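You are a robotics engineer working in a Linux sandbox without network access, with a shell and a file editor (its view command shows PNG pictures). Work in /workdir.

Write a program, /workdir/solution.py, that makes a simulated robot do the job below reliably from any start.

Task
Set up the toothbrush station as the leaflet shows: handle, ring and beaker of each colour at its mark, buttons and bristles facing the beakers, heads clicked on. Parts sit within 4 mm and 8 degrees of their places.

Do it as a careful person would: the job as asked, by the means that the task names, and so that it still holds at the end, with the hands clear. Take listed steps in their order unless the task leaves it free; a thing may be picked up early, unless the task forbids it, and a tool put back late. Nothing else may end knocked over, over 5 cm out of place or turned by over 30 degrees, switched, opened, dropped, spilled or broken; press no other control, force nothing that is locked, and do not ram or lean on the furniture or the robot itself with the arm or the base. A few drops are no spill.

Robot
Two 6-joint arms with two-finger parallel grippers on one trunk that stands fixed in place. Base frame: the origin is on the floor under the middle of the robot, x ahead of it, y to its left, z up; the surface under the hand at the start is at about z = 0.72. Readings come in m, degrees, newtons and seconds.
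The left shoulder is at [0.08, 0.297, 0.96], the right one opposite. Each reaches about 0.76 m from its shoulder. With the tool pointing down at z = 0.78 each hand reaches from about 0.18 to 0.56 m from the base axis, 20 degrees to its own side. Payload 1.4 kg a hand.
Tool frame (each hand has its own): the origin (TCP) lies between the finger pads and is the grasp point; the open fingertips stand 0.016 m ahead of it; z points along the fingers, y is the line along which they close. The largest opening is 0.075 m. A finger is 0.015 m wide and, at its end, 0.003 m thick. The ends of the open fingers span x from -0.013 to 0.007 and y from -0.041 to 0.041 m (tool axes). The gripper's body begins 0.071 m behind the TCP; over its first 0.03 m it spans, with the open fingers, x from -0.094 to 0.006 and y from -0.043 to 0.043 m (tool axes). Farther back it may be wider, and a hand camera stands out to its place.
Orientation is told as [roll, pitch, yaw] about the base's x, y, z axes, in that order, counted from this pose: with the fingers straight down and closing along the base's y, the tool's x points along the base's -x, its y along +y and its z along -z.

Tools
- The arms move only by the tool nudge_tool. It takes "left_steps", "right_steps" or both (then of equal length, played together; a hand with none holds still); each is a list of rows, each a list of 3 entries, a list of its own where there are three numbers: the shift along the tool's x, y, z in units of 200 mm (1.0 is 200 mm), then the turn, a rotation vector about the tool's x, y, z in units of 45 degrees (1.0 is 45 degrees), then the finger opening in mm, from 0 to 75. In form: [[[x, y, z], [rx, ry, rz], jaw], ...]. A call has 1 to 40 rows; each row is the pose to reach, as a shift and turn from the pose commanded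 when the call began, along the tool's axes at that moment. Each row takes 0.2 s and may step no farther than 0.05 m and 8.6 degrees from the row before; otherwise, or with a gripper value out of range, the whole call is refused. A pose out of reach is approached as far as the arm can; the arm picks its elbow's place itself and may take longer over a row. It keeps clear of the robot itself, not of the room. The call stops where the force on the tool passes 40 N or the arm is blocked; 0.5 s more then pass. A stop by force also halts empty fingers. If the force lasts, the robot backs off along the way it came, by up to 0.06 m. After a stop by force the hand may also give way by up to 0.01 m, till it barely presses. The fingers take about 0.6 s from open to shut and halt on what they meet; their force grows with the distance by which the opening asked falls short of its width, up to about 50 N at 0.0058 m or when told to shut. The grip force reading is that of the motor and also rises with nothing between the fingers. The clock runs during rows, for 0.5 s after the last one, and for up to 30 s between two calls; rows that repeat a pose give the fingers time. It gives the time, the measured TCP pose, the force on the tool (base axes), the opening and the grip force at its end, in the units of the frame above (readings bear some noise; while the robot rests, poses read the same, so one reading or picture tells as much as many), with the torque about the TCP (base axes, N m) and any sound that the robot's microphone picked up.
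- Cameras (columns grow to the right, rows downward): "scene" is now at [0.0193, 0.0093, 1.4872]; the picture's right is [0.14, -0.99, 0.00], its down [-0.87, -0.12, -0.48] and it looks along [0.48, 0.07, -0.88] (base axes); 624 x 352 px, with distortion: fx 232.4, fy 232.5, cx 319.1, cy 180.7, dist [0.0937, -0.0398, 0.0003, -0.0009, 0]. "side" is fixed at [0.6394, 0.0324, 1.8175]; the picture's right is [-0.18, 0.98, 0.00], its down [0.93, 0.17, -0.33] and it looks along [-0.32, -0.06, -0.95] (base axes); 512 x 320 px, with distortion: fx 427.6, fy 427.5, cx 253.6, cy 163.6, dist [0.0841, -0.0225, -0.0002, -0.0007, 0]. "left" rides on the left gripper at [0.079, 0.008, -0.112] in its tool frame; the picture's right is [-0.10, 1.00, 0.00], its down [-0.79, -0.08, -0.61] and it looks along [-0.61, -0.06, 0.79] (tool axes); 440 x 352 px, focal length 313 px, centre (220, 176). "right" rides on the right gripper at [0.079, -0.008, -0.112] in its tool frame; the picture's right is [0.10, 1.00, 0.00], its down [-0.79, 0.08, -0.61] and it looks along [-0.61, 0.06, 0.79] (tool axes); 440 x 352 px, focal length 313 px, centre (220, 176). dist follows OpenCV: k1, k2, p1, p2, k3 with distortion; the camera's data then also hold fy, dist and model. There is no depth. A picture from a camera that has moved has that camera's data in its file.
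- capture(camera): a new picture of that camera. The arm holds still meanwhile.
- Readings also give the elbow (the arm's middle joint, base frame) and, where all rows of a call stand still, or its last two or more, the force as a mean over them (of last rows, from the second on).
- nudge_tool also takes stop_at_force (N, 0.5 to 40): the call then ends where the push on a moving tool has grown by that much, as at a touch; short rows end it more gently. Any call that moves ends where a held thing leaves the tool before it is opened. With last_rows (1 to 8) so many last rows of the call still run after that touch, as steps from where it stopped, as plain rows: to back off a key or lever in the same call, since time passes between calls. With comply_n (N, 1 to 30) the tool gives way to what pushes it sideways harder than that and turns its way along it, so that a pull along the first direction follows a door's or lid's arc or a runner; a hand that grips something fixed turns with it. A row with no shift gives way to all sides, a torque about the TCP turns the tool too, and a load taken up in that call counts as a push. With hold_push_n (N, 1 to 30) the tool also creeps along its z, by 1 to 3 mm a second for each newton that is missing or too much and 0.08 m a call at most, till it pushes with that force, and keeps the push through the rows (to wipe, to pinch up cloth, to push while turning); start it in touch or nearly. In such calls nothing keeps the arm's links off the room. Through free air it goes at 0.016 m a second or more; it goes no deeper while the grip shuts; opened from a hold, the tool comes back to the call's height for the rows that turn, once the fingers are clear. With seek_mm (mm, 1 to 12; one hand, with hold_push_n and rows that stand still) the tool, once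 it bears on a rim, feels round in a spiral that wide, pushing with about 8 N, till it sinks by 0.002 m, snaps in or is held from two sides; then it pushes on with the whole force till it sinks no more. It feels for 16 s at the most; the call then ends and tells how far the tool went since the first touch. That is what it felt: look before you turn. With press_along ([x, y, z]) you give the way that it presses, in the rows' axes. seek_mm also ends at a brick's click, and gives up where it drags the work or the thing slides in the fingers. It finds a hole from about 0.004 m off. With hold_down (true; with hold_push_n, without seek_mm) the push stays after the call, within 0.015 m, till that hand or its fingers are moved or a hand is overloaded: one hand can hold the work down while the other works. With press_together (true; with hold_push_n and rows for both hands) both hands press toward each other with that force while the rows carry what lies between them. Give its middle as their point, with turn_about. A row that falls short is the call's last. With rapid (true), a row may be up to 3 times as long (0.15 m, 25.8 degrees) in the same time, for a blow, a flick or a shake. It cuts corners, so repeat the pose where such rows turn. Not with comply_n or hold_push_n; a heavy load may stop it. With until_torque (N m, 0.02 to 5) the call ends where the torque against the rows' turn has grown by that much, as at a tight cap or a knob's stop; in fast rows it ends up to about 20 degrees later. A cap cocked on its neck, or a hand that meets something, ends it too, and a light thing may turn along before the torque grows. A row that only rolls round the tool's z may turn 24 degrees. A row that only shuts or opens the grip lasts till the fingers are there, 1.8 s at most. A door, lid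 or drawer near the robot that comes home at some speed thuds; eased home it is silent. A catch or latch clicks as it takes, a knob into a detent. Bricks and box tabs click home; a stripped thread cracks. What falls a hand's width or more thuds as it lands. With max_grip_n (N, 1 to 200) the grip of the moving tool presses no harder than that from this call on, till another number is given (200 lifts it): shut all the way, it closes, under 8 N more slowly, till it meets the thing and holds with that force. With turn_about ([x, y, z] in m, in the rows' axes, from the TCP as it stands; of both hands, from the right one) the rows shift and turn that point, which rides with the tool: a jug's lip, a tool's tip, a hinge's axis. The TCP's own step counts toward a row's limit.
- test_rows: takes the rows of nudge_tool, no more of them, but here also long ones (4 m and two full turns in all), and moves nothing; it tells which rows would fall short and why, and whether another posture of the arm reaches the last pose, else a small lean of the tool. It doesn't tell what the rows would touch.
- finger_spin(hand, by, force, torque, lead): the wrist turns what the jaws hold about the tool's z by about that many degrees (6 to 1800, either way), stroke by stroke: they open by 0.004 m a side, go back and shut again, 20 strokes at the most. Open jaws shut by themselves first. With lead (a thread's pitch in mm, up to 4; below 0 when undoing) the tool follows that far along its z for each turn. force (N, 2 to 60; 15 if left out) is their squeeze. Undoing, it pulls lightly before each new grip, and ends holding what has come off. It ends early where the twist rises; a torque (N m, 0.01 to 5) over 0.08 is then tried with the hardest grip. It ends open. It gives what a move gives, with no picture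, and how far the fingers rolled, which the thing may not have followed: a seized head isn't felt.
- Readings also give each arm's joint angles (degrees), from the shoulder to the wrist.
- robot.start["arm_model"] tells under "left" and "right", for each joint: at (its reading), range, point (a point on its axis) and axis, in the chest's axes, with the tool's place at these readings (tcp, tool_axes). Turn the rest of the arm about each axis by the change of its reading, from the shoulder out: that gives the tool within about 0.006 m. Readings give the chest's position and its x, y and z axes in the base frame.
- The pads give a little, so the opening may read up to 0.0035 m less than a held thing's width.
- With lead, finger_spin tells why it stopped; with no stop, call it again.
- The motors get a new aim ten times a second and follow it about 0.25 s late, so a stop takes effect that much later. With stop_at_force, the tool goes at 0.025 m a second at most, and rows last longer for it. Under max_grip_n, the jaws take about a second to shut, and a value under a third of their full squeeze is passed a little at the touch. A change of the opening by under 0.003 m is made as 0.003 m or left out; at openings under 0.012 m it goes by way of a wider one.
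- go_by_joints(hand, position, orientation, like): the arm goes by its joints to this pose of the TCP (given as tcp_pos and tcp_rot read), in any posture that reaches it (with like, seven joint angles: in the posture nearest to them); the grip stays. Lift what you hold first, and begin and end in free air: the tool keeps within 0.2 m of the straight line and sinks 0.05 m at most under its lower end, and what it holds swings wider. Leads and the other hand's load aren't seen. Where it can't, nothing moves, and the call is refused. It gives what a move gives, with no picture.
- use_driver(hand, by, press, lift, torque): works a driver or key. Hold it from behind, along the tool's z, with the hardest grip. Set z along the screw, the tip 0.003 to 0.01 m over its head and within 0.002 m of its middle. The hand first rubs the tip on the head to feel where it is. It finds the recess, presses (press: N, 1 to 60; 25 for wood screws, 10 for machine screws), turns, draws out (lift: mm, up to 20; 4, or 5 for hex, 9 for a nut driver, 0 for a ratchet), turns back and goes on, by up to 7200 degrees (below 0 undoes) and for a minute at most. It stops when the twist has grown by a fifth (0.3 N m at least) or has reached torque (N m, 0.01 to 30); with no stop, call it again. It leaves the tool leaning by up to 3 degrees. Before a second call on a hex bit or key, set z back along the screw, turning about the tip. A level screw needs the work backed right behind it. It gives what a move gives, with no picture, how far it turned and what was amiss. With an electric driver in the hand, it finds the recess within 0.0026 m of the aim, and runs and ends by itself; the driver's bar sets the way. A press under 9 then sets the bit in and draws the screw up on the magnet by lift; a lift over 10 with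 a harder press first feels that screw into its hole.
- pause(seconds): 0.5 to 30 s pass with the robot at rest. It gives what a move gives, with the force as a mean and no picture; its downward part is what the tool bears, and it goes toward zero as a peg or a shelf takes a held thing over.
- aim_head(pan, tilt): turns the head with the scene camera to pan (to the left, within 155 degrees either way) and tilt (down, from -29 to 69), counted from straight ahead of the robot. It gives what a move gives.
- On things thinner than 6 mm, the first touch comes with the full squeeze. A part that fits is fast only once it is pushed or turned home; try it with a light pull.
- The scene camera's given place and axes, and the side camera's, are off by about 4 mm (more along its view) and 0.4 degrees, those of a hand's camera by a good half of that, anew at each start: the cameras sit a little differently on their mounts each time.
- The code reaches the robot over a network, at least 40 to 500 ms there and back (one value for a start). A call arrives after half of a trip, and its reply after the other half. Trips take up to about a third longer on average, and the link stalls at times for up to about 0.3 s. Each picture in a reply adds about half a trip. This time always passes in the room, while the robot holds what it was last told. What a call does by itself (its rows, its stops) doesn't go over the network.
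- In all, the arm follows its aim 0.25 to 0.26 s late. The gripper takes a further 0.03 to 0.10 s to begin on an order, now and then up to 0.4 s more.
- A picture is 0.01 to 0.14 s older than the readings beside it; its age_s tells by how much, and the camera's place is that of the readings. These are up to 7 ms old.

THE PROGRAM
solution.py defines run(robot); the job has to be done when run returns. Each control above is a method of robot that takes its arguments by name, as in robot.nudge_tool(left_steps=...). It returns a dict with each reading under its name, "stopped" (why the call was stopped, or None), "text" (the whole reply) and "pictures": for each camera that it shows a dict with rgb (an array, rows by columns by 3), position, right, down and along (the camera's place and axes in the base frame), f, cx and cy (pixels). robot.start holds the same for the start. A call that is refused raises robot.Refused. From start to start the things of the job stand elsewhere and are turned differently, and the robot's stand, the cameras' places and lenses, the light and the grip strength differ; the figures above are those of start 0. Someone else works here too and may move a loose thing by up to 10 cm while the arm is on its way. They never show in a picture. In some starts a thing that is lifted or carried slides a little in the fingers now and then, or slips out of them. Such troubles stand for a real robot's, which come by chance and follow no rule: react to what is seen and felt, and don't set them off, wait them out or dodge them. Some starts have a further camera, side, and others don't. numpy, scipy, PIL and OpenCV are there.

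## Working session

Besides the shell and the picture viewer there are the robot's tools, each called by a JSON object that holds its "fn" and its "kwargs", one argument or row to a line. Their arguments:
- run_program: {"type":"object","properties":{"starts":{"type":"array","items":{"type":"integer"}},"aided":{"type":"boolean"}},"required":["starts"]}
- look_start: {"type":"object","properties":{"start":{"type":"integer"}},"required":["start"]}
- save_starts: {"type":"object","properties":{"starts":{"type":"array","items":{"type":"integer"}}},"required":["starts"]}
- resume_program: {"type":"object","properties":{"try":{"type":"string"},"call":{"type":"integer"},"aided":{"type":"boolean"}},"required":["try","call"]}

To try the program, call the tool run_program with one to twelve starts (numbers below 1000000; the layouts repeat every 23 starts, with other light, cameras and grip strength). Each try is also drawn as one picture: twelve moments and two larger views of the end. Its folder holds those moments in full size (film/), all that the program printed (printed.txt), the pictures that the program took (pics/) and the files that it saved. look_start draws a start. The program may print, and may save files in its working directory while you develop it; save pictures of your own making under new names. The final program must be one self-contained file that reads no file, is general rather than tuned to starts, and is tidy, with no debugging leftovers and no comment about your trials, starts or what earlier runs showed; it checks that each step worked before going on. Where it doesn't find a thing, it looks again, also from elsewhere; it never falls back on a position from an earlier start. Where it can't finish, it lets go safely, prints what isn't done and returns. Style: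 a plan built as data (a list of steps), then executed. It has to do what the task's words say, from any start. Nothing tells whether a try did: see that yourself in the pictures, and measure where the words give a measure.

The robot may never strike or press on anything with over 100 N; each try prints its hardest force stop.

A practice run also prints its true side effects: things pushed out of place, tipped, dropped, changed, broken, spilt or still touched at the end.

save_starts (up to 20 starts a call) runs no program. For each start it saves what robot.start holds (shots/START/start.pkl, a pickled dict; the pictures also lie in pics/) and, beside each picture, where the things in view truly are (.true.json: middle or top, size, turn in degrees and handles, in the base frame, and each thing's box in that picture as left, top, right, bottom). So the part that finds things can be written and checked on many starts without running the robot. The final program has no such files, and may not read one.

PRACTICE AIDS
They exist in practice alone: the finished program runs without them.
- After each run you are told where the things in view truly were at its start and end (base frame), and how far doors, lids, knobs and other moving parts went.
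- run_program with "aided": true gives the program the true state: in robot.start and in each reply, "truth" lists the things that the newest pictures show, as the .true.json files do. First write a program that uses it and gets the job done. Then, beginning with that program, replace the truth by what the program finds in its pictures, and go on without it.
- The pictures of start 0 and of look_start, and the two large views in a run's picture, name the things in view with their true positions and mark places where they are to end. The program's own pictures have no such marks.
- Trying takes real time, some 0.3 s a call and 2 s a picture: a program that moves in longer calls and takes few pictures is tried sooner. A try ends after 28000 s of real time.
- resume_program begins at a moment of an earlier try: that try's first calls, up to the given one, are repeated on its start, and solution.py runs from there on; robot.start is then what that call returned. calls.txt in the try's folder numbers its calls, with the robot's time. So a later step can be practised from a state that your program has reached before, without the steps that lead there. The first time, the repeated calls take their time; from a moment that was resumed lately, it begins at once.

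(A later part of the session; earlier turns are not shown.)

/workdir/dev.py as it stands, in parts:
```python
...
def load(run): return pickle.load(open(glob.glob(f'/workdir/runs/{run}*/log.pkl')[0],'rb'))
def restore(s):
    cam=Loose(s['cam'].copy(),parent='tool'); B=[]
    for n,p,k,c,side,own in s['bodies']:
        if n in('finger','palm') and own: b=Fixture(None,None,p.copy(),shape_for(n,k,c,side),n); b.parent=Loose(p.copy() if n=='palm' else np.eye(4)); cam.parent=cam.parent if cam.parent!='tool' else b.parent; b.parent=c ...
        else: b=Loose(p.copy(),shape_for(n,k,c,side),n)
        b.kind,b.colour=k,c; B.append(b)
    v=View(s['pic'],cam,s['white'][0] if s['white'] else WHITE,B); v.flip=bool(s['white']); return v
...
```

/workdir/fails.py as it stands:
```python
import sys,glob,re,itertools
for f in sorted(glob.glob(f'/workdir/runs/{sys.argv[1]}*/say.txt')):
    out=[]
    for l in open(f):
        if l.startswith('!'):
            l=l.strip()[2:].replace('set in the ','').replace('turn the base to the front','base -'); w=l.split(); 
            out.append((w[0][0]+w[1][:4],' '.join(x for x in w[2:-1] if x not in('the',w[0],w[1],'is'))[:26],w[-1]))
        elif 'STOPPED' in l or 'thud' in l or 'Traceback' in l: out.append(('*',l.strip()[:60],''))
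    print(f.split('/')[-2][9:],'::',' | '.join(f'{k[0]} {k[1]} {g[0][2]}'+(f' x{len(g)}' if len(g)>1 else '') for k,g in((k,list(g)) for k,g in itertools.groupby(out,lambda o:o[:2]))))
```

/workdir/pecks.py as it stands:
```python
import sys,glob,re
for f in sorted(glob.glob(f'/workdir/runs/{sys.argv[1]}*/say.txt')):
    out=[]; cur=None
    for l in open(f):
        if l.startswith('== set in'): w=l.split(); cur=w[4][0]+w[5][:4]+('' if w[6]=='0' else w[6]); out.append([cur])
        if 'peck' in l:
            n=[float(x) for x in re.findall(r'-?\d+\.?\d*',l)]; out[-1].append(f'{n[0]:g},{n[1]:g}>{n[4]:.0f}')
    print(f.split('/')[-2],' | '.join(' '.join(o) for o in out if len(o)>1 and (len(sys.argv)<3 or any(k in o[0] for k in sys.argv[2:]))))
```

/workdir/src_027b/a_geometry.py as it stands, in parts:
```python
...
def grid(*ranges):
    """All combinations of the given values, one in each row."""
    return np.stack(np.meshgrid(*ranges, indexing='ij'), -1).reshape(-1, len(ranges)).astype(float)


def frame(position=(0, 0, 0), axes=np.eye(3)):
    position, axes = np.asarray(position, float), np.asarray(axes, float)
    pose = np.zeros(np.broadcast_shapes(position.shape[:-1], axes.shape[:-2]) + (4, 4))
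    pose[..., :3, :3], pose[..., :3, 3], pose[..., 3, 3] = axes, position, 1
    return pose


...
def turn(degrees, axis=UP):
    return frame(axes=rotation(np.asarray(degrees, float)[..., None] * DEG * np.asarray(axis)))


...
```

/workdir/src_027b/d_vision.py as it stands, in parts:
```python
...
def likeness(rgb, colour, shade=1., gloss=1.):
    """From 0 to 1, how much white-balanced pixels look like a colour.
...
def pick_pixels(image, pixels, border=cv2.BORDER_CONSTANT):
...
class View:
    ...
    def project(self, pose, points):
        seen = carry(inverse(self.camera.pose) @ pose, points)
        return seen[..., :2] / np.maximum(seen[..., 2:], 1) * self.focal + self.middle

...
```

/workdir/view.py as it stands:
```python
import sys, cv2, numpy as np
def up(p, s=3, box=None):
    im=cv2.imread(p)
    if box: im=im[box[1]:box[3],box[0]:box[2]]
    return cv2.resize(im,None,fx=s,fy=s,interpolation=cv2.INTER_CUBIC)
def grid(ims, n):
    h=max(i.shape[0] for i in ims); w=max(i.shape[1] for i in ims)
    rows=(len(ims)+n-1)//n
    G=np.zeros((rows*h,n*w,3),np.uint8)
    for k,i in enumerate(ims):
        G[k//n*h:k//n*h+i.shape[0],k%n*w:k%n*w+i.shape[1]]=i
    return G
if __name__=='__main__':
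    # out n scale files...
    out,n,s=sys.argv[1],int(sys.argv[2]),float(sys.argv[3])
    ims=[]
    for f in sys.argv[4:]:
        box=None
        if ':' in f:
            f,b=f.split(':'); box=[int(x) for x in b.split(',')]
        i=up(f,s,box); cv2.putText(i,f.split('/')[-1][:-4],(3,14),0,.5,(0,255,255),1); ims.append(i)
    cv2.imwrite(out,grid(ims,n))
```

{"fn": "run_program", "kwargs": {
  "starts": [115,116,117,118,121,125,127,129,130,132,134,137],
  "aided": true
}}

```text
start 115: the program ran to its end; ended at 1504 s after 691 calls; force stops 0; side effects: none; picture: runs/028_start115/film.png
truly, at the start (base frame, m): toothbrush station base middle [0.414, 0.006, 0.737], turned -100.0 degrees; blue brush handle middle [0.47, 0.284, 0.796], turned -90.0 degrees; blue marker ring middle [0.336, 0.312, 0.729], turned 57.0 degrees; pink brush handle middle [0.47, 0.408, 0.796], turned -90.0 degrees; pink marker ring middle [0.29, 0.222, 0.729], turned -90.0 degrees; green brush handle middle [0.47, 0.222, 0.796], turned -90.0 degrees; green marker ring middle [0.31, 0.471, 0.724], turned -50.0 degrees; yellow brush handle middle [0.47, 0.346, 0.796], turned -90.0 degrees; yellow marker ring middle [0.325, 0.268, 0.729], turned 18.0 degrees; blue rinsing beaker middle [0.385, -0.37, 0.764], turned -90.0 degrees; pink rinsing beaker middle [0.29, -0.26, 0.764], turned -90.0 degrees; green rinsing beaker middle [0.385, -0.26, 0.764], turned -90.0 degrees; yellow rinsing beaker middle [0.29, -0.37, 0.764], turned -90.0 degrees; mint toothpaste dispenser middle [0.478, -0.39, 0.779], turned -90.0 degrees; sand timer middle [0.429, -0.201, 0.766], turned -154.0 degrees; orange toothpaste dispenser middle [0.478, -0.24, 0.779], turned -90.0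 degrees
truly, at the end (base frame, m): toothbrush station base middle [0.414, 0.006, 0.737], turned -100.0 degrees; blue brush handle middle [0.472, 0.109, 0.801], turned -100.0 degrees; blue marker ring middle [0.472, 0.109, 0.85], turned 59.0 degrees; pink brush handle middle [0.459, 0.035, 0.801], turned -100.0 degrees; pink marker ring middle [0.459, 0.035, 0.85], turned -151.0 degrees; green brush handle middle [0.447, -0.037, 0.801], turned -100.0 degrees; green marker ring middle [0.447, -0.037, 0.85], turned -131.0 degrees; yellow brush handle middle [0.435, -0.11, 0.801], turned -100.0 degrees; yellow marker ring middle [0.434, -0.111, 0.85], turned -53.0 degrees; blue rinsing beaker middle [0.406, 0.121, 0.769], turned -126.0 degrees; pink rinsing beaker middle [0.393, 0.048, 0.769], turned -18.0 degrees; green rinsing beaker middle [0.382, -0.025, 0.769], turned -23.0 degrees; yellow rinsing beaker middle [0.369, -0.098, 0.769], turned -144.0 degrees; mint toothpaste dispenser middle [0.467, 0.073, 0.784], turned -121.0 degrees; sand timer middle [0.454, 0.0, 0.771], turned -145.0 degrees; orange toothpaste dispenser middle [0.442, -0.073, 0.784], turned -77.0 degrees
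real 2520s cpu 103s

start 116: the program ran to its end; ended at 1607 s after 711 calls; force stops 0; side effects: none; picture: runs/028_start116/film.png
truly, at the start (base frame, m): toothbrush station base middle [0.38, -0.003, 0.737], turned -121.0 degrees; blue brush handle middle [0.466, 0.283, 0.796], turned -88.0 degrees; blue marker ring middle [0.246, 0.348, 0.729], turned -158.0 degrees; pink brush handle middle [0.462, 0.407, 0.796], turned -88.0 degrees; pink marker ring middle [0.276, 0.236, 0.729], turned 62.0 degrees; green brush handle middle [0.468, 0.221, 0.796], turned -88.0 degrees; green marker ring middle [0.306, 0.377, 0.729], turned 146.0 degrees; yellow brush handle middle [0.464, 0.345, 0.796], turned -88.0 degrees; yellow marker ring middle [0.326, 0.269, 0.729], turned 9.0 degrees; blue rinsing beaker middle [0.389, -0.372, 0.764], turned -86.0 degrees; pink rinsing beaker middle [0.287, -0.268, 0.764], turned -86.0 degrees; green rinsing beaker middle [0.382, -0.262, 0.764], turned -86.0 degrees; yellow rinsing beaker middle [0.295, -0.378, 0.764], turned -86.0 degrees; mint toothpaste dispenser middle [0.484, -0.385, 0.779], turned -86.0 degrees; sand timer middle [0.479, -0.311, 0.766], turned -86.0 degrees; orange toothpaste dispenser middle [0.474, -0.236, 0.779], turned -86.0 degrees
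truly, at the end (base frame, m): toothbrush station base middle [0.376, -0.007, 0.737], turned -89.0 degrees; blue brush handle middle [0.415, 0.105, 0.801], turned -89.0 degrees; blue marker ring middle [0.414, 0.105, 0.85], turned -83.0 degrees; pink brush handle middle [0.415, 0.03, 0.801], turned -90.0 degrees; pink marker ring middle [0.416, 0.03, 0.85], turned 158.0 degrees; green brush handle middle [0.417, -0.043, 0.801], turned -89.0 degrees; green marker ring middle [0.416, -0.044, 0.85], turned 95.0 degrees; yellow brush handle middle [0.417, -0.117, 0.801], turned -89.0 degrees; yellow marker ring middle [0.417, -0.117, 0.85], turned -49.0 degrees; blue rinsing beaker middle [0.346, 0.104, 0.769], turned -82.0 degrees; pink rinsing beaker middle [0.349, 0.031, 0.769], turned -125.0 degrees; green rinsing beaker middle [0.35, -0.044, 0.769], turned -138.0 degrees; yellow rinsing beaker middle [0.351, -0.118, 0.769], turned -103.0 degrees; mint toothpaste dispenser middle [0.416, 0.068, 0.784], turned -107.0 degrees; sand timer middle [0.417, -0.006, 0.771], turned -32.0 degrees; orange toothpaste dispenser middle [0.417, -0.08, 0.784], turned -57.0 degrees
real 2572s cpu 114s

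start 117: the program ran to its end; ended at 1950 s after 804 calls; force stops 0; side effects: none; picture: runs/028_start117/film.png
truly, at the start (base frame, m): toothbrush station base middle [0.36, -0.054, 0.737], turned -42.0 degrees; blue brush handle middle [0.47, 0.234, 0.796], turned -90.0 degrees; blue marker ring middle [0.336, 0.33, 0.729], turned -155.0 degrees; pink brush handle middle [0.47, 0.358, 0.796], turned -90.0 degrees; pink marker ring middle [0.277, 0.197, 0.729], turned 61.0 degrees; green brush handle middle [0.47, 0.172, 0.796], turned -90.0 degrees; yellow brush handle middle [0.47, 0.296, 0.796], turned -90.0 degrees; yellow marker ring middle [0.34, 0.268, 0.729], turned -12.0 degrees; blue rinsing beaker middle [0.385, -0.42, 0.764], turned -90.0 degrees; pink rinsing beaker middle [0.29, -0.31, 0.764], turned -90.0 degrees; green rinsing beaker middle [0.385, -0.31, 0.764], turned -90.0 degrees; yellow rinsing beaker middle [0.29, -0.42, 0.764], turned -90.0 degrees; mint toothpaste dispenser middle [0.478, -0.44, 0.779], turned -90.0 degrees; sand timer middle [0.478, -0.365, 0.766], turned -90.0 degrees; orange toothpaste dispenser middle [0.478, -0.29, 0.779], turned -90.0 degrees; brush head middle [0.373, 0.358, 0.76], turned -90.0 degrees
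truly, at the end (base frame, m): toothbrush station base middle [0.381, -0.047, 0.737], turned -90.0 degrees; blue brush handle middle [0.42, 0.065, 0.801], turned -90.0 degrees; pink brush handle middle [0.42, -0.01, 0.801], turned -90.0 degrees; pink marker ring middle [0.42, -0.01, 0.85], turned 3.0 degrees; green brush handle middle [0.421, -0.083, 0.801], turned -90.0 degrees; yellow brush handle middle [0.421, -0.158, 0.801], turned -91.0 degrees; yellow marker ring middle [0.421, -0.158, 0.85], turned -69.0 degrees; blue rinsing beaker middle [0.354, 0.064, 0.769], turned -80.0 degrees; pink rinsing beaker middle [0.354, -0.009, 0.769], turned -120.0 degrees; green rinsing beaker middle [0.353, -0.084, 0.769], turned -120.0 degrees; yellow rinsing beaker middle [0.354, -0.157, 0.769], turned -106.0 degrees; mint toothpaste dispenser middle [0.421, 0.028, 0.784], turned -99.0 degrees; sand timer middle [0.422, -0.046, 0.771], turned -41.0 degrees; orange toothpaste dispenser middle [0.421, -0.12, 0.784], turned -61.0 degrees; brush head middle [0.419, -0.158, 0.889], turned -89.0 degrees; brush head middle [0.419, -0.083, 0.889], turned -92.0 degrees
real 3050s cpu 111s

start 118: the program ran to its end; ended at 629 s after 586 calls; force stops 0; side effects: none; picture: runs/028_start118/film.png
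truly, at the start (base frame, m): toothbrush station base middle [0.532, 0.045, 0.737], turned 61.0 degrees; blue brush handle middle [0.62, 0.334, 0.796], turned -90.0 degrees; blue marker ring middle [0.4, 0.42, 0.729], turned 125.0 degrees; pink brush handle middle [0.62, 0.458, 0.796], turned -90.0 degrees; pink marker ring middle [0.483, 0.262, 0.729], turned -115.0 degrees; green brush handle middle [0.62, 0.272, 0.796], turned -90.0 degrees; green marker ring middle [0.491, 0.45, 0.729], turned 93.0 degrees; yellow brush handle middle [0.62, 0.396, 0.796], turned -90.0 degrees; yellow marker ring middle [0.411, 0.328, 0.729], turned -18.0 degrees; blue rinsing beaker middle [0.526, -0.319, 0.764], turned -92.0 degrees; pink rinsing beaker middle [0.434, -0.206, 0.764], turned -92.0 degrees; green rinsing beaker middle [0.529, -0.209, 0.764], turned -92.0 degrees; yellow rinsing beaker middle [0.431, -0.316, 0.764], turned -92.0 degrees; mint toothpaste dispenser middle [0.619, -0.341, 0.779], turned -92.0 degrees; sand timer middle [0.621, -0.267, 0.766], turned -92.0 degrees; orange toothpaste dispenser middle [0.623, -0.192, 0.779], turned -92.0 degrees
truly, at the end (base frame, m): toothbrush station base middle [0.532, 0.045, 0.737], turned 61.0 degrees; blue brush handle middle [0.62, 0.334, 0.796], turned -90.0 degrees; blue marker ring middle [0.4, 0.42, 0.729], turned 125.0 degrees; pink brush handle middle [0.62, 0.458, 0.796], turned -90.0 degrees; pink marker ring middle [0.483, 0.262, 0.729], turned -115.0 degrees; green brush handle middle [0.62, 0.272, 0.796], turned -90.0 degrees; green marker ring middle [0.491, 0.45, 0.729], turned 93.0 degrees; yellow brush handle middle [0.62, 0.396, 0.796], turned -90.0 degrees; yellow marker ring middle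 [0.411, 0.328, 0.729], turned -18.0 degrees; blue rinsing beaker middle [0.526, -0.319, 0.764], turned -92.0 degrees; pink rinsing beaker middle [0.434, -0.206, 0.764], turned -92.0 degrees; green rinsing beaker middle [0.529, -0.209, 0.764], turned -92.0 degrees; yellow rinsing beaker middle [0.431, -0.316, 0.764], turned -92.0 degrees; mint toothpaste dispenser middle [0.619, -0.341, 0.779], turned -92.0 degrees; sand timer middle [0.621, -0.267, 0.766], turned -92.0 degrees; orange toothpaste dispenser middle [0.623, -0.192, 0.779], turned -92.0 degrees
Not done: find the base (the base is not to be seen)
Not done: turn the base to the front (the base is not to be seen)
Not done: set in the blue handle (the base is not to be seen)
Not done: set in the pink handle (the base is not to be seen)
Not done: set in the green handle (the base is not to be seen)
Not done: set in the yellow handle (the base is not to be seen)
Not done: set in the blue ring (its handle is not in place)
Not done: set in the pink ring (its handle is not in place)
Not done: set in the green ring (its handle is not in place)
Not done: set in the yellow ring (its handle is not in place)
Not done: set in the blue head (its ring is not in place)
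Not done: set in the pink head (its ring is not in place)
Not done: set in the green head (its ring is not in place)
Not done: set in the yellow head (its ring is not in place)
Not done: set in the mint dispenser (the base is not to be seen)
Not done: set in the orange dispenser (the base is not to be seen)
Not done: set in the sand timer (the base is not to be seen)
Not done: set in the blue beaker (the base is not to be seen)
Not done: set in the pink beaker (the base is not to be seen)
Not done: set in the green beaker (the base is not to be seen)
Not done: set in the yellow beaker (the base is not to be seen)
real 986s cpu 155s

start 121: the program ran to its end; ended at 1803 s after 745 calls; force stops 0; side effects: none; picture: runs/028_start121/film.png
truly, at the start (base frame, m): toothbrush station base middle [0.483, -0.061, 0.737], turned 75.0 degrees; blue brush handle middle [0.563, 0.237, 0.796], turned -92.0 degrees; blue marker ring middle [0.365, 0.325, 0.729], turned 59.0 degrees; pink brush handle middle [0.567, 0.361, 0.796], turned -92.0 degrees; pink marker ring middle [0.364, 0.195, 0.729], turned -15.0 degrees; green brush handle middle [0.561, 0.175, 0.796], turned -92.0 degrees; green marker ring middle [0.349, 0.393, 0.729], turned -70.0 degrees; yellow brush handle middle [0.565, 0.299, 0.796], turned -92.0 degrees; yellow marker ring middle [0.416, 0.251, 0.729], turned -138.0 degrees; blue rinsing beaker middle [0.474, -0.422, 0.764], turned -90.0 degrees; pink rinsing beaker middle [0.378, -0.313, 0.764], turned -90.0 degrees; green rinsing beaker middle [0.473, -0.312, 0.764], turned -90.0 degrees; yellow rinsing beaker middle [0.379, -0.423, 0.764], turned -90.0 degrees; mint toothpaste dispenser middle [0.567, -0.442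, 0.779], turned -90.0 degrees; sand timer middle [0.566, -0.367, 0.766], turned -90.0 degrees; orange toothpaste dispenser middle [0.566, -0.292, 0.779], turned -90.0 degrees
truly, at the end (base frame, m): toothbrush station base middle [0.398, -0.043, 0.737], turned -90.0 degrees; blue brush handle middle [0.438, 0.068, 0.801], turned -91.0 degrees; blue marker ring middle [0.439, 0.068, 0.85], turned 68.0 degrees; pink brush handle middle [0.438, -0.006, 0.801], turned -90.0 degrees; green brush handle middle [0.437, -0.08, 0.801], turned -90.0 degrees; green marker ring middle [0.437, -0.08, 0.85], turned -163.0 degrees; yellow brush handle middle [0.437, -0.154, 0.801], turned -91.0 degrees; yellow marker ring middle [0.437, -0.154, 0.85], turned -174.0 degrees; blue rinsing beaker middle [0.371, 0.068, 0.769], turned -109.0 degrees; pink rinsing beaker middle [0.37, -0.006, 0.769], turned -104.0 degrees; green rinsing beaker middle [0.369, -0.08, 0.769], turned -75.0 degrees; yellow rinsing beaker middle [0.37, -0.152, 0.769], turned -48.0 degrees; mint toothpaste dispenser middle [0.439, 0.032, 0.784], turned -103.0 degrees; sand timer middle [0.438, -0.042, 0.771], turned -35.0 degrees; orange toothpaste dispenser middle [0.437, -0.117, 0.784], turned -64.0 degrees; brush head middle [0.434, -0.154, 0.889], turned -90.0 degrees
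real 2788s cpu 104s

start 125: the program ran to its end; ended at 1861 s after 682 calls; force stops 0; side effects: none; picture: runs/028_start125/film.png
truly, at the start (base frame, m): toothbrush station base middle [0.438, 0.1, 0.737], turned -80.0 degrees; blue brush handle middle [0.52, 0.384, 0.796], turned -90.0 degrees; blue marker ring middle [0.328, 0.454, 0.729], turned -70.0 degrees; pink brush handle middle [0.52, 0.508, 0.796], turned -90.0 degrees; pink marker ring middle [0.297, 0.357, 0.729], turned 162.0 degrees; green brush handle middle [0.52, 0.322, 0.796], turned -90.0 degrees; green marker ring middle [0.313, 0.521, 0.729], turned -14.0 degrees; yellow brush handle middle [0.52, 0.446, 0.796], turned -90.0 degrees; yellow marker ring middle [0.382, 0.431, 0.729], turned -158.0 degrees; blue rinsing beaker middle [0.435, -0.27, 0.764], turned -90.0 degrees; pink rinsing beaker middle [0.34, -0.16, 0.764], turned -90.0 degrees; green rinsing beaker middle [0.435, -0.16, 0.764], turned -90.0 degrees; yellow rinsing beaker middle [0.34, -0.27, 0.764], turned -90.0 degrees; mint toothpaste dispenser middle [0.528, -0.29, 0.779], turned -90.0 degrees; sand timer middle [0.528, -0.215, 0.766], turned -90.0 degrees; orange toothpaste dispenser middle [0.528, -0.14, 0.779], turned -90.0 degrees
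truly, at the end (base frame, m): toothbrush station base middle [0.438, 0.1, 0.737], turned -80.0 degrees; blue brush handle middle [0.458, 0.216, 0.801], turned -80.0 degrees; blue marker ring middle [0.458, 0.216, 0.85], turned -46.0 degrees; pink brush handle middle [0.471, 0.143, 0.801], turned -80.0 degrees; pink marker ring middle [0.47, 0.143, 0.85], turned 178.0 degrees; green brush handle middle [0.483, 0.071, 0.801], turned -81.0 degrees; green marker ring middle [0.483, 0.07, 0.85], turned -101.0 degrees; yellow brush handle middle [0.496, -0.002, 0.801], turned -80.0 degrees; yellow marker ring middle [0.496, -0.003, 0.85], turned -151.0 degrees; blue rinsing beaker middle [0.391, 0.204, 0.769], turned -88.0 degrees; pink rinsing beaker middle [0.405, 0.133, 0.769], turned -1.0 degrees; green rinsing beaker middle [0.417, 0.06, 0.769], turned -62.0 degrees; yellow rinsing beaker middle [0.43, -0.015, 0.769], turned -121.0 degrees; mint toothpaste dispenser middle [0.465, 0.18, 0.784], turned -93.0 degrees; sand timer middle [0.478, 0.107, 0.771], turned -136.0 degrees; orange toothpaste dispenser middle [0.49, 0.035, 0.784], turned -61.0 degrees
real 2777s cpu 95s

start 127: the program ran to its end; ended at 1766 s after 769 calls; force stops 0; side effects: none; picture: runs/028_start127/film.png
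truly, at the start (base frame, m): toothbrush station base middle [0.545, 0.096, 0.737], turned -103.0 degrees; blue brush handle middle [0.62, 0.384, 0.796], turned -90.0 degrees; blue marker ring middle [0.417, 0.423, 0.729], turned -81.0 degrees; pink brush handle middle [0.62, 0.508, 0.796], turned -90.0 degrees; pink marker ring middle [0.432, 0.34, 0.729], turned -100.0 degrees; green brush handle middle [0.62, 0.322, 0.796], turned -90.0 degrees; green marker ring middle [0.447, 0.477, 0.729], turned 101.0 degrees; yellow brush handle middle [0.62, 0.446, 0.796], turned -90.0 degrees; yellow marker ring middle [0.461, 0.402, 0.729], turned 162.0 degrees; blue rinsing beaker middle [0.535, -0.27, 0.764], turned -90.0 degrees; pink rinsing beaker middle [0.44, -0.16, 0.764], turned -90.0 degrees; green rinsing beaker middle [0.535, -0.16, 0.764], turned -90.0 degrees; yellow rinsing beaker middle [0.44, -0.27, 0.764], turned -90.0 degrees; mint toothpaste dispenser middle [0.628, -0.29, 0.779], turned -90.0 degrees; sand timer middle [0.628, -0.215, 0.766], turned -90.0 degrees; orange toothpaste dispenser middle [0.628, -0.14, 0.779], turned -90.0 degrees
truly, at the end (base frame, m): toothbrush station base middle [0.443, 0.101, 0.737], turned -90.0 degrees; blue brush handle middle [0.482, 0.212, 0.801], turned -90.0 degrees; pink brush handle middle [0.483, 0.138, 0.801], turned -90.0 degrees; green brush handle middle [0.483, 0.064, 0.801], turned -90.0 degrees; yellow brush handle middle [0.483, -0.01, 0.801], turned -90.0 degrees; blue rinsing beaker middle [0.416, 0.213, 0.769], turned -87.0 degrees; pink rinsing beaker middle [0.415, 0.139, 0.769], turned -62.0 degrees; green rinsing beaker middle [0.416, 0.065, 0.769], turned -47.0 degrees; yellow rinsing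 beaker middle [0.415, -0.01, 0.769], turned -66.0 degrees; mint toothpaste dispenser middle [0.483, 0.176, 0.784], turned -104.0 degrees; sand timer middle [0.483, 0.102, 0.771], turned -144.0 degrees; orange toothpaste dispenser middle [0.484, 0.028, 0.784], turned -65.0 degrees; brush head middle [0.523, 0.508, 0.76], turned -90.0 degrees; brush head middle [0.48, 0.138, 0.889], turned -91.0 degrees; brush head middle [0.481, 0.064, 0.889], turned -86.0 degrees; brush head middle [0.48, 0.212, 0.889], turned -94.0 degrees
Not done: set in the yellow ring (the yellow ring did not come along)
Not done: set in the yellow head (its ring is not in place)
real 2693s cpu 113s

start 129: the program ran to its end; ended at 1463 s after 677 calls; force stops 0; side effects: none; picture: runs/028_start129/film.png
truly, at the start (base frame, m): toothbrush station base middle [0.402, 0.055, 0.737], turned -83.0 degrees; blue brush handle middle [0.47, 0.334, 0.796], turned -90.0 degrees; blue marker ring middle [0.312, 0.399, 0.729], turned -176.0 degrees; pink brush handle middle [0.47, 0.458, 0.796], turned -90.0 degrees; pink marker ring middle [0.29, 0.272, 0.729], turned -90.0 degrees; green brush handle middle [0.47, 0.272, 0.796], turned -90.0 degrees; green marker ring middle [0.331, 0.482, 0.729], turned -29.0 degrees; yellow brush handle middle [0.47, 0.396, 0.796], turned -90.0 degrees; yellow marker ring middle [0.28, 0.347, 0.729], turned -170.0 degrees; blue rinsing beaker middle [0.385, -0.32, 0.764], turned -90.0 degrees; pink rinsing beaker middle [0.29, -0.21, 0.764], turned -90.0 degrees; green rinsing beaker middle [0.385, -0.21, 0.764], turned -90.0 degrees; yellow rinsing beaker middle [0.29, -0.32, 0.764], turned -90.0 degrees; mint toothpaste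 dispenser middle [0.478, -0.34, 0.779], turned -90.0 degrees; sand timer middle [0.437, -0.152, 0.766], turned 4.0 degrees; orange toothpaste dispenser middle [0.478, -0.19, 0.779], turned -90.0 degrees
truly, at the end (base frame, m): toothbrush station base middle [0.402, 0.055, 0.737], turned -83.0 degrees; blue brush handle middle [0.428, 0.17, 0.801], turned -83.0 degrees; blue marker ring middle [0.427, 0.17, 0.85], turned 177.0 degrees; pink brush handle middle [0.437, 0.096, 0.801], turned -83.0 degrees; pink marker ring middle [0.437, 0.096, 0.85], turned -138.0 degrees; green brush handle middle [0.446, 0.023, 0.801], turned -83.0 degrees; green marker ring middle [0.446, 0.023, 0.85], turned -137.0 degrees; yellow brush handle middle [0.455, -0.05, 0.801], turned -83.0 degrees; yellow marker ring middle [0.456, -0.051, 0.85], turned -105.0 degrees; blue rinsing beaker middle [0.36, 0.162, 0.769], turned -105.0 degrees; pink rinsing beaker middle [0.37, 0.089, 0.769], turned -143.0 degrees; green rinsing beaker middle [0.378, 0.015, 0.769], turned -70.0 degrees; yellow rinsing beaker middle [0.389, -0.058, 0.769], turned -125.0 degrees; mint toothpaste dispenser middle [0.432, 0.134, 0.784], turned -117.0 degrees; sand timer middle [0.442, 0.061, 0.771], turned 26.0 degrees; orange toothpaste dispenser middle [0.45, -0.013, 0.784], turned -63.0 degrees
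real 2437s cpu 103s

start 130: the program ran to its end; ended at 1613 s after 720 calls; force stops 0; side effects: none; picture: runs/028_start130/film.png
truly, at the start (base frame, m): toothbrush station base middle [0.513, -0.054, 0.737], turned -80.0 degrees; blue brush handle middle [0.57, 0.234, 0.796], turned -90.0 degrees; blue marker ring middle [0.388, 0.333, 0.729], turned -166.0 degrees; pink brush handle middle [0.57, 0.358, 0.796], turned -90.0 degrees; pink marker ring middle [0.351, 0.197, 0.729], turned -144.0 degrees; green brush handle middle [0.57, 0.172, 0.796], turned -90.0 degrees; green marker ring middle [0.423, 0.375, 0.729], turned -133.0 degrees; yellow brush handle middle [0.57, 0.296, 0.796], turned -90.0 degrees; yellow marker ring middle [0.424, 0.261, 0.729], turned -53.0 degrees; blue rinsing beaker middle [0.478, -0.42, 0.764], turned -91.0 degrees; pink rinsing beaker middle [0.385, -0.308, 0.764], turned -91.0 degrees; green rinsing beaker middle [0.48, -0.31, 0.764], turned -91.0 degrees; yellow rinsing beaker middle [0.383, -0.418, 0.764], turned -91.0 degrees; mint toothpaste dispenser middle [0.57, -0.443, 0.779], turned -91.0 degrees; sand timer middle [0.605, -0.356, 0.767], turned -27.0 degrees; orange toothpaste dispenser middle [0.574, -0.293, 0.779], turned -91.0 degrees
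truly, at the end (base frame, m): toothbrush station base middle [0.406, -0.046, 0.737], turned -91.0 degrees; blue brush handle middle [0.447, 0.065, 0.801], turned -91.0 degrees; blue marker ring middle [0.447, 0.064, 0.85], turned 150.0 degrees; pink brush handle middle [0.446, -0.009, 0.801], turned -91.0 degrees; pink marker ring middle [0.446, -0.009, 0.85], turned -170.0 degrees; green brush handle middle [0.445, -0.083, 0.801], turned -91.0 degrees; green marker ring middle [0.445, -0.082, 0.85], turned 159.0 degrees; yellow brush handle middle [0.444, -0.157, 0.801], turned -91.0 degrees; yellow marker ring middle [0.444, -0.158, 0.85], turned -82.0 degrees; blue rinsing beaker middle [0.379, 0.066, 0.769], turned -123.0 degrees; pink rinsing beaker middle [0.379, -0.008, 0.769], turned -133.0 degrees; green rinsing beaker middle [0.378, -0.082, 0.769], turned -55.0 degrees; yellow rinsing beaker middle [0.377, -0.156, 0.769], turned -69.0 degrees; mint toothpaste dispenser middle [0.447, 0.028, 0.784], turned -107.0 degrees; sand timer middle [0.445, -0.046, 0.771], turned 18.0 degrees; orange toothpaste dispenser middle [0.445, -0.12, 0.784], turned -68.0 degrees
real 2644s cpu 101s

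start 132: the program ran to its end; ended at 2879 s after 1487 calls; force stops 0; side effects: station tray b tipped; station tray b on the floor; station beaker blue is still touched; picture: runs/028_start132/film.png
truly, at the start (base frame, m): toothbrush station base middle [0.516, -0.024, 0.737], turned 4.0 degrees; blue brush handle middle [0.618, 0.239, 0.796], turned -90.0 degrees; blue marker ring middle [0.477, 0.294, 0.729], turned 106.0 degrees; pink brush handle middle [0.617, 0.363, 0.796], turned -90.0 degrees; pink marker ring middle [0.424, 0.204, 0.729], turned 14.0 degrees; green brush handle middle [0.618, 0.177, 0.796], turned -90.0 degrees; green marker ring middle [0.46, 0.357, 0.729], turned 38.0 degrees; yellow brush handle middle [0.617, 0.301, 0.796], turned -90.0 degrees; yellow marker ring middle [0.429, 0.248, 0.729], turned -169.0 degrees; blue rinsing beaker middle [0.535, -0.42, 0.764], turned -90.0 degrees; pink rinsing beaker middle [0.44, -0.31, 0.764], turned -90.0 degrees; green rinsing beaker middle [0.535, -0.31, 0.764], turned -90.0 degrees; yellow rinsing beaker middle [0.44, -0.42, 0.764], turned -90.0 degrees; mint toothpaste dispenser middle [0.628, -0.44, 0.779], turned -90.0 degrees; sand timer middle [0.661, -0.352, 0.767], turned 47.0 degrees; orange toothpaste dispenser middle [0.628, -0.29, 0.779], turned -90.0 degrees
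truly, at the end (base frame, m): toothbrush station base middle [0.413, -0.037, 0.737], turned -94.0 degrees; blue brush handle middle [0.461, 0.07, 0.801], turned -94.0 degrees; blue marker ring middle [0.461, 0.07, 0.85], turned 101.0 degrees; pink brush handle middle [0.456, -0.003, 0.801], turned -94.0 degrees; pink marker ring middle [0.455, -0.004, 0.85], turned 22.0 degrees; green brush handle middle [0.451, -0.077, 0.801], turned -94.0 degrees; green marker ring middle [0.451, -0.076, 0.85], turned 28.0 degrees; yellow brush handle middle [0.445, -0.151, 0.801], turned -94.0 degrees; yellow marker ring middle [0.445, -0.15, 0.85], turned -144.0 degrees; blue rinsing beaker middle [0.051, -0.098, 0.165], turned -65.0 degrees; pink rinsing beaker middle [0.511, -0.243, 0.056], turned -90.0 degrees; green rinsing beaker middle [0.176, -0.024, 0.085], turned -170.0 degrees; yellow rinsing beaker middle [-0.211, -0.289, 0.025], turned 28.0 degrees; mint toothpaste dispenser middle [0.458, 0.034, 0.784], turned -98.0 degrees; sand timer middle [0.466, -0.04, 0.766], turned 88.0 degrees; orange toothpaste dispenser middle [0.448, -0.114, 0.784], turned -76.0 degrees
Not done: set in the blue beaker (the blue beaker is not to be seen)
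Not done: set in the pink beaker (the pink beaker is not to be seen)
Not done: set in the green beaker (the green beaker is not to be seen)
Not done: set in the yellow beaker (the yellow beaker is not to be seen)
real 4724s cpu 157s

start 134: the program ran to its end; ended at 2758 s after 1164 calls; force stops 3, the hardest at 40 N; side effects: none; picture: runs/028_start134/film.png
truly, at the start (base frame, m): toothbrush station base middle [0.423, 0.049, 0.737], turned -71.0 degrees; blue brush handle middle [0.52, 0.334, 0.796], turned -90.0 degrees; blue marker ring middle [0.299, 0.401, 0.729], turned 140.0 degrees; pink brush handle middle [0.52, 0.458, 0.796], turned -90.0 degrees; pink marker ring middle [0.298, 0.311, 0.729], turned -94.0 degrees; green brush handle middle [0.52, 0.272, 0.796], turned -90.0 degrees; green marker ring middle [0.316, 0.494, 0.73], turned 135.0 degrees; yellow brush handle middle [0.52, 0.396, 0.796], turned -90.0 degrees; yellow marker ring middle [0.367, 0.372, 0.729], turned 20.0 degrees; blue rinsing beaker middle [0.435, -0.32, 0.764], turned -90.0 degrees; pink rinsing beaker middle [0.34, -0.21, 0.764], turned -90.0 degrees; green rinsing beaker middle [0.435, -0.21, 0.764], turned -90.0 degrees; yellow rinsing beaker middle [0.34, -0.32, 0.764], turned -90.0 degrees; mint toothpaste dispenser middle [0.528, -0.34, 0.779], turned -90.0 degrees; sand timer middle [0.528, -0.265, 0.766], turned -90.0 degrees; orange toothpaste dispenser middle [0.528, -0.19, 0.779], turned -90.0 degrees
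truly, at the end (base frame, m): toothbrush station base middle [0.498, 0.016, 0.737], turned -126.0 degrees; blue brush handle middle [0.595, 0.083, 0.801], turned -126.0 degrees; blue marker ring middle [0.595, 0.083, 0.85], turned 119.0 degrees; pink brush handle middle [0.551, 0.023, 0.801], turned -126.0 degrees; pink marker ring middle [0.551, 0.023, 0.85], turned -128.0 degrees; green brush handle middle [0.509, -0.037, 0.801], turned -125.0 degrees; green marker ring middle [0.231, 0.309, 0.73], turned -175.0 degrees; yellow brush handle middle [0.466, -0.097, 0.801], turned -126.0 degrees; yellow marker ring middle [0.466, -0.098, 0.85], turned -84.0 degrees; blue rinsing beaker middle [0.54, 0.123, 0.769], turned -120.0 degrees; pink rinsing beaker middle [0.497, 0.063, 0.769], turned -161.0 degrees; green rinsing beaker middle [0.455, 0.003, 0.769], turned -74.0 degrees; yellow rinsing beaker middle [0.412, -0.058, 0.769], turned -161.0 degrees; mint toothpaste dispenser middle [0.528, -0.345, 0.779], turned -90.0 degrees; sand timer middle [0.531, -0.007, 0.771], turned -129.0 degrees; orange toothpaste dispenser middle [0.487, -0.068, 0.784], turned -116.0 degrees
Not done: set in the green ring (the green ring slipped out of the fingers)
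Not done: the blue head did not snap on
Not done: set in the green head (its ring is not in place)
Not done: set in the mint dispenser (the right hand has no clear way)
real 3664s cpu 185s

start 137: the program ran to its end; ended at 1613 s after 738 calls; force stops 0; side effects: none; picture: runs/028_start137/film.png
truly, at the start (base frame, m): toothbrush station base middle [0.492, -0.054, 0.737], turned 118.0 degrees; blue brush handle middle [0.559, 0.235, 0.796], turned -88.0 degrees; blue marker ring middle [0.416, 0.265, 0.729], turned 90.0 degrees; pink brush handle middle [0.556, 0.359, 0.796], turned -88.0 degrees; pink marker ring middle [0.344, 0.163, 0.729], turned 103.0 degrees; green brush handle middle [0.561, 0.173, 0.796], turned -88.0 degrees; green marker ring middle [0.41, 0.376, 0.729], turned 6.0 degrees; yellow brush handle middle [0.558, 0.297, 0.796], turned -88.0 degrees; yellow marker ring middle [0.355, 0.24, 0.729], turned 12.0 degrees; blue rinsing beaker middle [0.485, -0.42, 0.764], turned -90.0 degrees; pink rinsing beaker middle [0.39, -0.31, 0.764], turned -90.0 degrees; green rinsing beaker middle [0.485, -0.31, 0.764], turned -90.0 degrees; yellow rinsing beaker middle [0.39, -0.42, 0.764], turned -90.0 degrees; mint toothpaste dispenser middle [0.578, -0.44, 0.779], turned -90.0 degrees; sand timer middle [0.578, -0.365, 0.766], turned -90.0 degrees; orange toothpaste dispenser middle [0.578, -0.29, 0.779], turned -90.0 degrees
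truly, at the end (base frame, m): toothbrush station base middle [0.401, -0.046, 0.737], turned -91.0 degrees; blue brush handle middle [0.442, 0.065, 0.801], turned -91.0 degrees; blue marker ring middle [0.443, 0.064, 0.85], turned 96.0 degrees; pink brush handle middle [0.441, -0.009, 0.801], turned -91.0 degrees; pink marker ring middle [0.441, -0.009, 0.85], turned 107.0 degrees; green brush handle middle [0.441, -0.083, 0.801], turned -91.0 degrees; green marker ring middle [0.44, -0.083, 0.85], turned 55.0 degrees; yellow brush handle middle [0.44, -0.157, 0.801], turned -91.0 degrees; yellow marker ring middle [0.44, -0.158, 0.85], turned -68.0 degrees; blue rinsing beaker middle [0.373, 0.066, 0.769], turned -106.0 degrees; pink rinsing beaker middle [0.374, -0.008, 0.769], turned -90.0 degrees; green rinsing beaker middle [0.374, -0.082, 0.769], turned -78.0 degrees; yellow rinsing beaker middle [0.373, -0.156, 0.769], turned -69.0 degrees; mint toothpaste dispenser middle [0.443, 0.028, 0.784], turned -104.0 degrees; sand timer middle [0.442, -0.046, 0.771], turned -43.0 degrees; orange toothpaste dispenser middle [0.44, -0.12, 0.784], turned -64.0 degrees
real 2626s cpu 102s
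```

```bash
cd /workdir; python fails.py 028 | cut -c1-420; grep -c gone runs/028_*/say.txt | tr '\n' ' '; head -12 runs/028_start118/say.txt | cut -c1-200; python pecks.py 028 head | awk '{n=split($0,a,"|"); s=$1; for(i=1;i<=n;i++){m=gsub(/>/,">",a[i]); s=s" "m}; print s}'
```

```text
115 :: 
116 :: 
117 :: phead does not go in #491
118 :: fthe base base not to be seen #8 x7 | b- not to be seen #88 x7 | bhand base not to be seen #130 x3 | phand base not to be seen #148 x3 | ghand base not to be seen #166 x3 | yhand base not to be seen #184 x3 | bhand base not to be seen #202 x4 | phand base not to be seen #226 x4 | ghand base not to be seen #250 x4 | yhand base not to be seen #274 x4 | bring its handle not in place #292 x3 | pring its handle not
121 :: 
125 :: 
127 :: yring no longer where it was #324 | yring there no clear grasp of #346 x2 | yring did not come along #389 x2 | yring no longer where it was #416 | yring did not come along #439 | yhead its ring not in place #541 x7
129 :: 
130 :: 
132 :: odisp no longer where it was #557 | * #612 SOUND ['heard: thud, thud, thud, thud']  | stime right hand fell short of i #613 | stime base no longer where it wa #615 | * #624 SOUND ['heard: thud']  | stime right hand fell short of i #628 | bbeak no longer where it was #754 | bbeak not to be seen #778 x2 | pbeak no longer where it was #878 | pbeak not to be seen #902 x2 | gbeak no longer where it was #978 | gbeak
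134 :: * #286 STOPPED stopped in row 12 (left hand): the held thing l  | gring slipped out of fingers #288 | gring stuck in tray #343 | * #384 STOPPED stopped in row 10 (left hand): the force on the  | gring slipped out of fingers #386 | * #453 STOPPED stopped in row 22 (left hand): the held thing l  | * #453 SOUND ['heard: thud']  | gring slipped out of fingers #453 | gring not to be seen #478 | gring base no longer
137 :: bring fingers missed #180
runs/028_start115/say.txt:1 runs/028_start116/say.txt:0 runs/028_start117/say.txt:0 runs/028_start118/say.txt:0 runs/028_start121/say.txt:1 runs/028_start125/say.txt:0 runs/028_start127/say.txt:1 runs/028_start129/say.txt:0 runs/028_start130/say.txt:4 runs/028_start132/say.txt:10 runs/028_start134/say.txt:33 runs/028_start137/say.txt:0 == find the base 0 0s
overview False [0. 0. 0.] 0 err [-532.  -45. -720.]
overview False [0. 0. 0.] 0 err [-532.  -45. -720.]
overview False [0. 0. 0.] 0 err [-532.  -45. -720.]
! find the base the base is not to be seen #8
== find the base 1 11s
overview False [0. 0. 0.] 0 err [-532.  -45. -720.]
overview False [0. 0. 0.] 0 err [-532.  -45. -720.]
overview False [0. 0. 0.] 0 err [-532.  -45. -720.]
! find the base the base is not to be seen #14
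== find the base 2 18s
overview False [0. 0. 0.] 0 err [-532.  -45. -720.]
028_start115 1 1 1 1
028_start116 4 1 1 1
028_start117 1 21 1 1 1
028_start118 0
028_start121 1 5 1 1
028_start125 1 1 1 1
028_start127 4 1 1
028_start129 1 1 1 1
028_start130 1 5 1 1
028_start132 1 1 1 1
028_start134 1 1 1
028_start137 1 1 1 1
```

```bash
cd /workdir && rm -f v/a.png; cat > t40.py <<'EOF'
from dev import *
L=load('028_start118'); s=L['views'][0]; rgb=s['pic']['rgb']
v=restore(s)
print(rgb.shape, np.percentile(rgb.reshape(-1,3),[50,90,99],axis=0))
T=frame((532,45,720))@turn(61)
px=v.project(T,grid((-130,0,130),(-57,4,56),(16,))); print(pick_pixels(v.rgb,px)); 
hsv=cv2.cvtColor(v.rgb,cv2.COLOR_RGB2HSV); print(pick_pixels(hsv,px))
a=cv2.resize(rgb[...,::-1],None,fx=1.5,fy=1.5); b=cv2.resize(np.uint8(likeness(v.rgb,'white')*255),None,fx=1.5,fy=1.5)
cv2.imwrite('v/a.png',np.hstack([a,np.dstack([b]*3)]))
EOF
python t40.py
```

```text
(352, 624, 3) [[183. 137.  93.]
 [242. 192. 162.]
 [255. 223. 188.]]
[[1.24 1.05 0.92]
 [1.2  1.01 0.89]
 [0.94 0.73 0.58]
 [1.24 1.08 0.96]
 [1.22 1.04 0.93]
 [0.8  0.6  0.45]
 [1.17 0.97 0.84]
 [1.19 0.96 0.75]
 [0.85 0.63 0.47]]
[[25.85  0.26  1.24]
 [23.87  0.26  1.2 ]
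 [24.62  0.39  0.94]
 [25.91  0.23  1.24]
 [22.5   0.24  1.22]
 [24.71  0.44  0.8 ]
 [23.47  0.28  1.17]
 [29.06  0.37  1.19]
 [25.68  0.45  0.85]]
```

View /workdir/v/a.png

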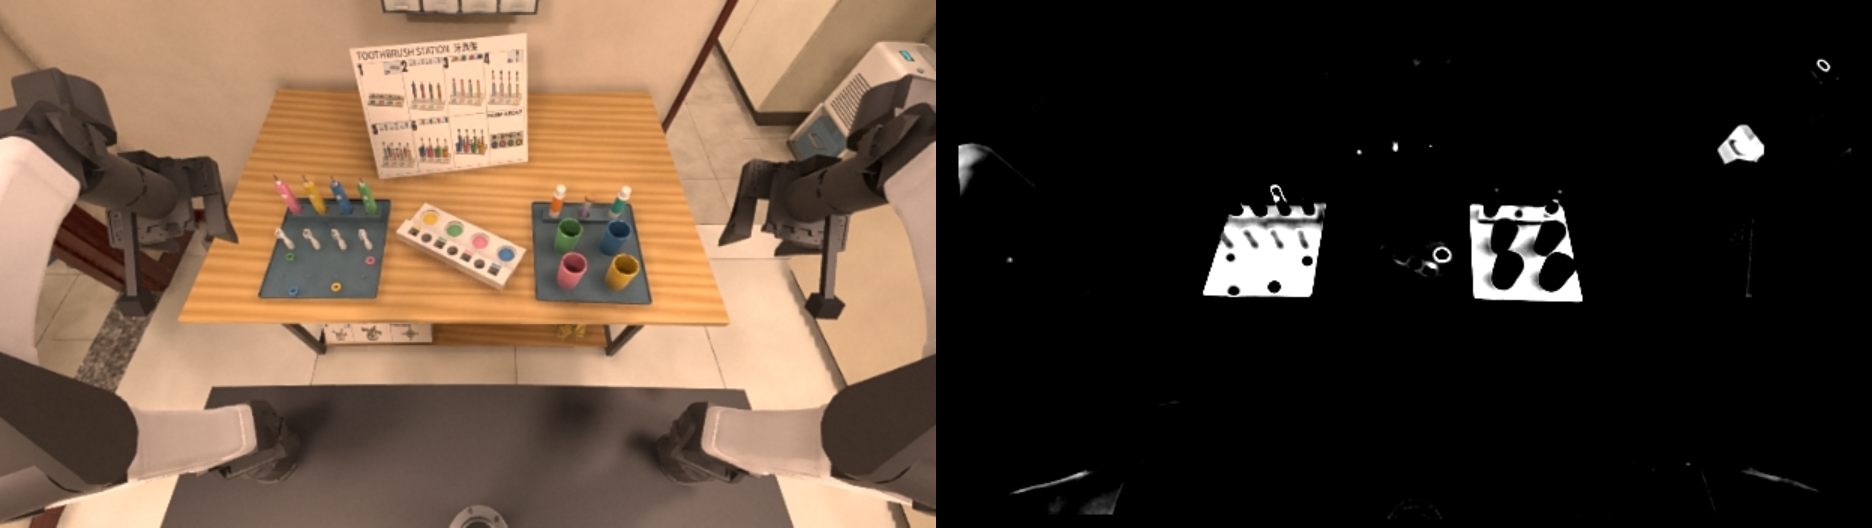

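{"fn": "save_starts", "kwargs": {
  "starts": [200,201,202,203,204,205,206,207,208,209,210,211,212,213,214,215,216,217,218,219]
}}

```text
shots/200: start.pkl, pics/000_scene.true.json, pics/000_right.true.json, pics/000_left.true.json, pics/000_side.true.json
shots/201: start.pkl, pics/000_scene.true.json, pics/000_right.true.json, pics/000_left.true.json, pics/000_side.true.json
shots/202: start.pkl, pics/000_scene.true.json, pics/000_right.true.json, pics/000_left.true.json, pics/000_side.true.json
shots/203: start.pkl, pics/000_scene.true.json, pics/000_right.true.json, pics/000_left.true.json, pics/000_side.true.json
shots/204: start.pkl, pics/000_scene.true.json, pics/000_right.true.json, pics/000_left.true.json, pics/000_side.true.json
shots/205: start.pkl, pics/000_scene.true.json, pics/000_right.true.json, pics/000_left.true.json, pics/000_side.true.json
shots/206: start.pkl, pics/000_scene.true.json, pics/000_right.true.json, pics/000_left.true.json, pics/000_side.true.json
shots/207: start.pkl, pics/000_scene.true.json, pics/000_right.true.json, pics/000_left.true.json, pics/000_side.true.json
shots/208: start.pkl, pics/000_scene.true.json, pics/000_right.true.json, pics/000_left.true.json, pics/000_side.true.json
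shots/209: start.pkl, pics/000_scene.true.json, pics/000_right.true.json, pics/000_left.true.json, pics/000_side.true.json
shots/210: start.pkl, pics/000_scene.true.json, pics/000_right.true.json, pics/000_left.true.json, pics/000_side.true.json
shots/211: start.pkl, pics/000_scene.true.json, pics/000_right.true.json, pics/000_left.true.json, pics/000_side.true.json
shots/212: start.pkl, pics/000_scene.true.json, pics/000_right.true.json, pics/000_left.true.json, pics/000_side.true.json
shots/213: start.pkl, pics/000_scene.true.json, pics/000_right.true.json, pics/000_left.true.json, pics/000_side.true.json
shots/214: start.pkl, pics/000_scene.true.json, pics/000_right.true.json, pics/000_left.true.json, pics/000_side.true.json
shots/215: start.pkl, pics/000_scene.true.json, pics/000_right.true.json, pics/000_left.true.json, pics/000_side.true.json
shots/216: start.pkl, pics/000_scene.true.json, pics/000_right.true.json, pics/000_left.true.json, pics/000_side.true.json
shots/217: start.pkl, pics/000_scene.true.json, pics/000_right.true.json, pics/000_left.true.json, pics/000_side.true.json
shots/218: start.pkl, pics/000_scene.true.json, pics/000_right.true.json, pics/000_left.true.json, pics/000_side.true.json
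shots/219: start.pkl, pics/000_scene.true.json, pics/000_right.true.json, pics/000_left.true.json, pics/000_side.true.json
```

{"fn": "save_starts", "kwargs": {
  "starts": [220,221,222,223,224,225,226,227,228,229,230,231,232,233,234,235,236,237,238,239]
}}

```text
shots/220: start.pkl, pics/000_scene.true.json, pics/000_right.true.json, pics/000_left.true.json, pics/000_side.true.json
shots/221: start.pkl, pics/000_scene.true.json, pics/000_right.true.json, pics/000_left.true.json, pics/000_side.true.json
shots/222: start.pkl, pics/000_scene.true.json, pics/000_right.true.json, pics/000_left.true.json, pics/000_side.true.json
shots/223: start.pkl, pics/000_scene.true.json, pics/000_right.true.json, pics/000_left.true.json, pics/000_side.true.json
shots/224: start.pkl, pics/000_scene.true.json, pics/000_right.true.json, pics/000_left.true.json, pics/000_side.true.json
shots/225: start.pkl, pics/000_scene.true.json, pics/000_right.true.json, pics/000_left.true.json, pics/000_side.true.json
shots/226: start.pkl, pics/000_scene.true.json, pics/000_right.true.json, pics/000_left.true.json, pics/000_side.true.json
shots/227: start.pkl, pics/000_scene.true.json, pics/000_right.true.json, pics/000_left.true.json, pics/000_side.true.json
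shots/228: start.pkl, pics/000_scene.true.json, pics/000_right.true.json, pics/000_left.true.json, pics/000_side.true.json
shots/229: start.pkl, pics/000_scene.true.json, pics/000_right.true.json, pics/000_left.true.json, pics/000_side.true.json
shots/230: start.pkl, pics/000_scene.true.json, pics/000_right.true.json, pics/000_left.true.json, pics/000_side.true.json
shots/231: start.pkl, pics/000_scene.true.json, pics/000_right.true.json, pics/000_left.true.json, pics/000_side.true.json
shots/232: start.pkl, pics/000_scene.true.json, pics/000_right.true.json, pics/000_left.true.json, pics/000_side.true.json
shots/233: start.pkl, pics/000_scene.true.json, pics/000_right.true.json, pics/000_left.true.json, pics/000_side.true.json
shots/234: start.pkl, pics/000_scene.true.json, pics/000_right.true.json, pics/000_left.true.json, pics/000_side.true.json
shots/235: start.pkl, pics/000_scene.true.json, pics/000_right.true.json, pics/000_left.true.json, pics/000_side.true.json
shots/236: start.pkl, pics/000_scene.true.json, pics/000_right.true.json, pics/000_left.true.json, pics/000_side.true.json
shots/237: start.pkl, pics/000_scene.true.json, pics/000_right.true.json, pics/000_left.true.json, pics/000_side.true.json
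shots/238: start.pkl, pics/000_scene.true.json, pics/000_right.true.json, pics/000_left.true.json, pics/000_side.true.json
shots/239: start.pkl, pics/000_scene.true.json, pics/000_right.true.json, pics/000_left.true.json, pics/000_side.true.json
```

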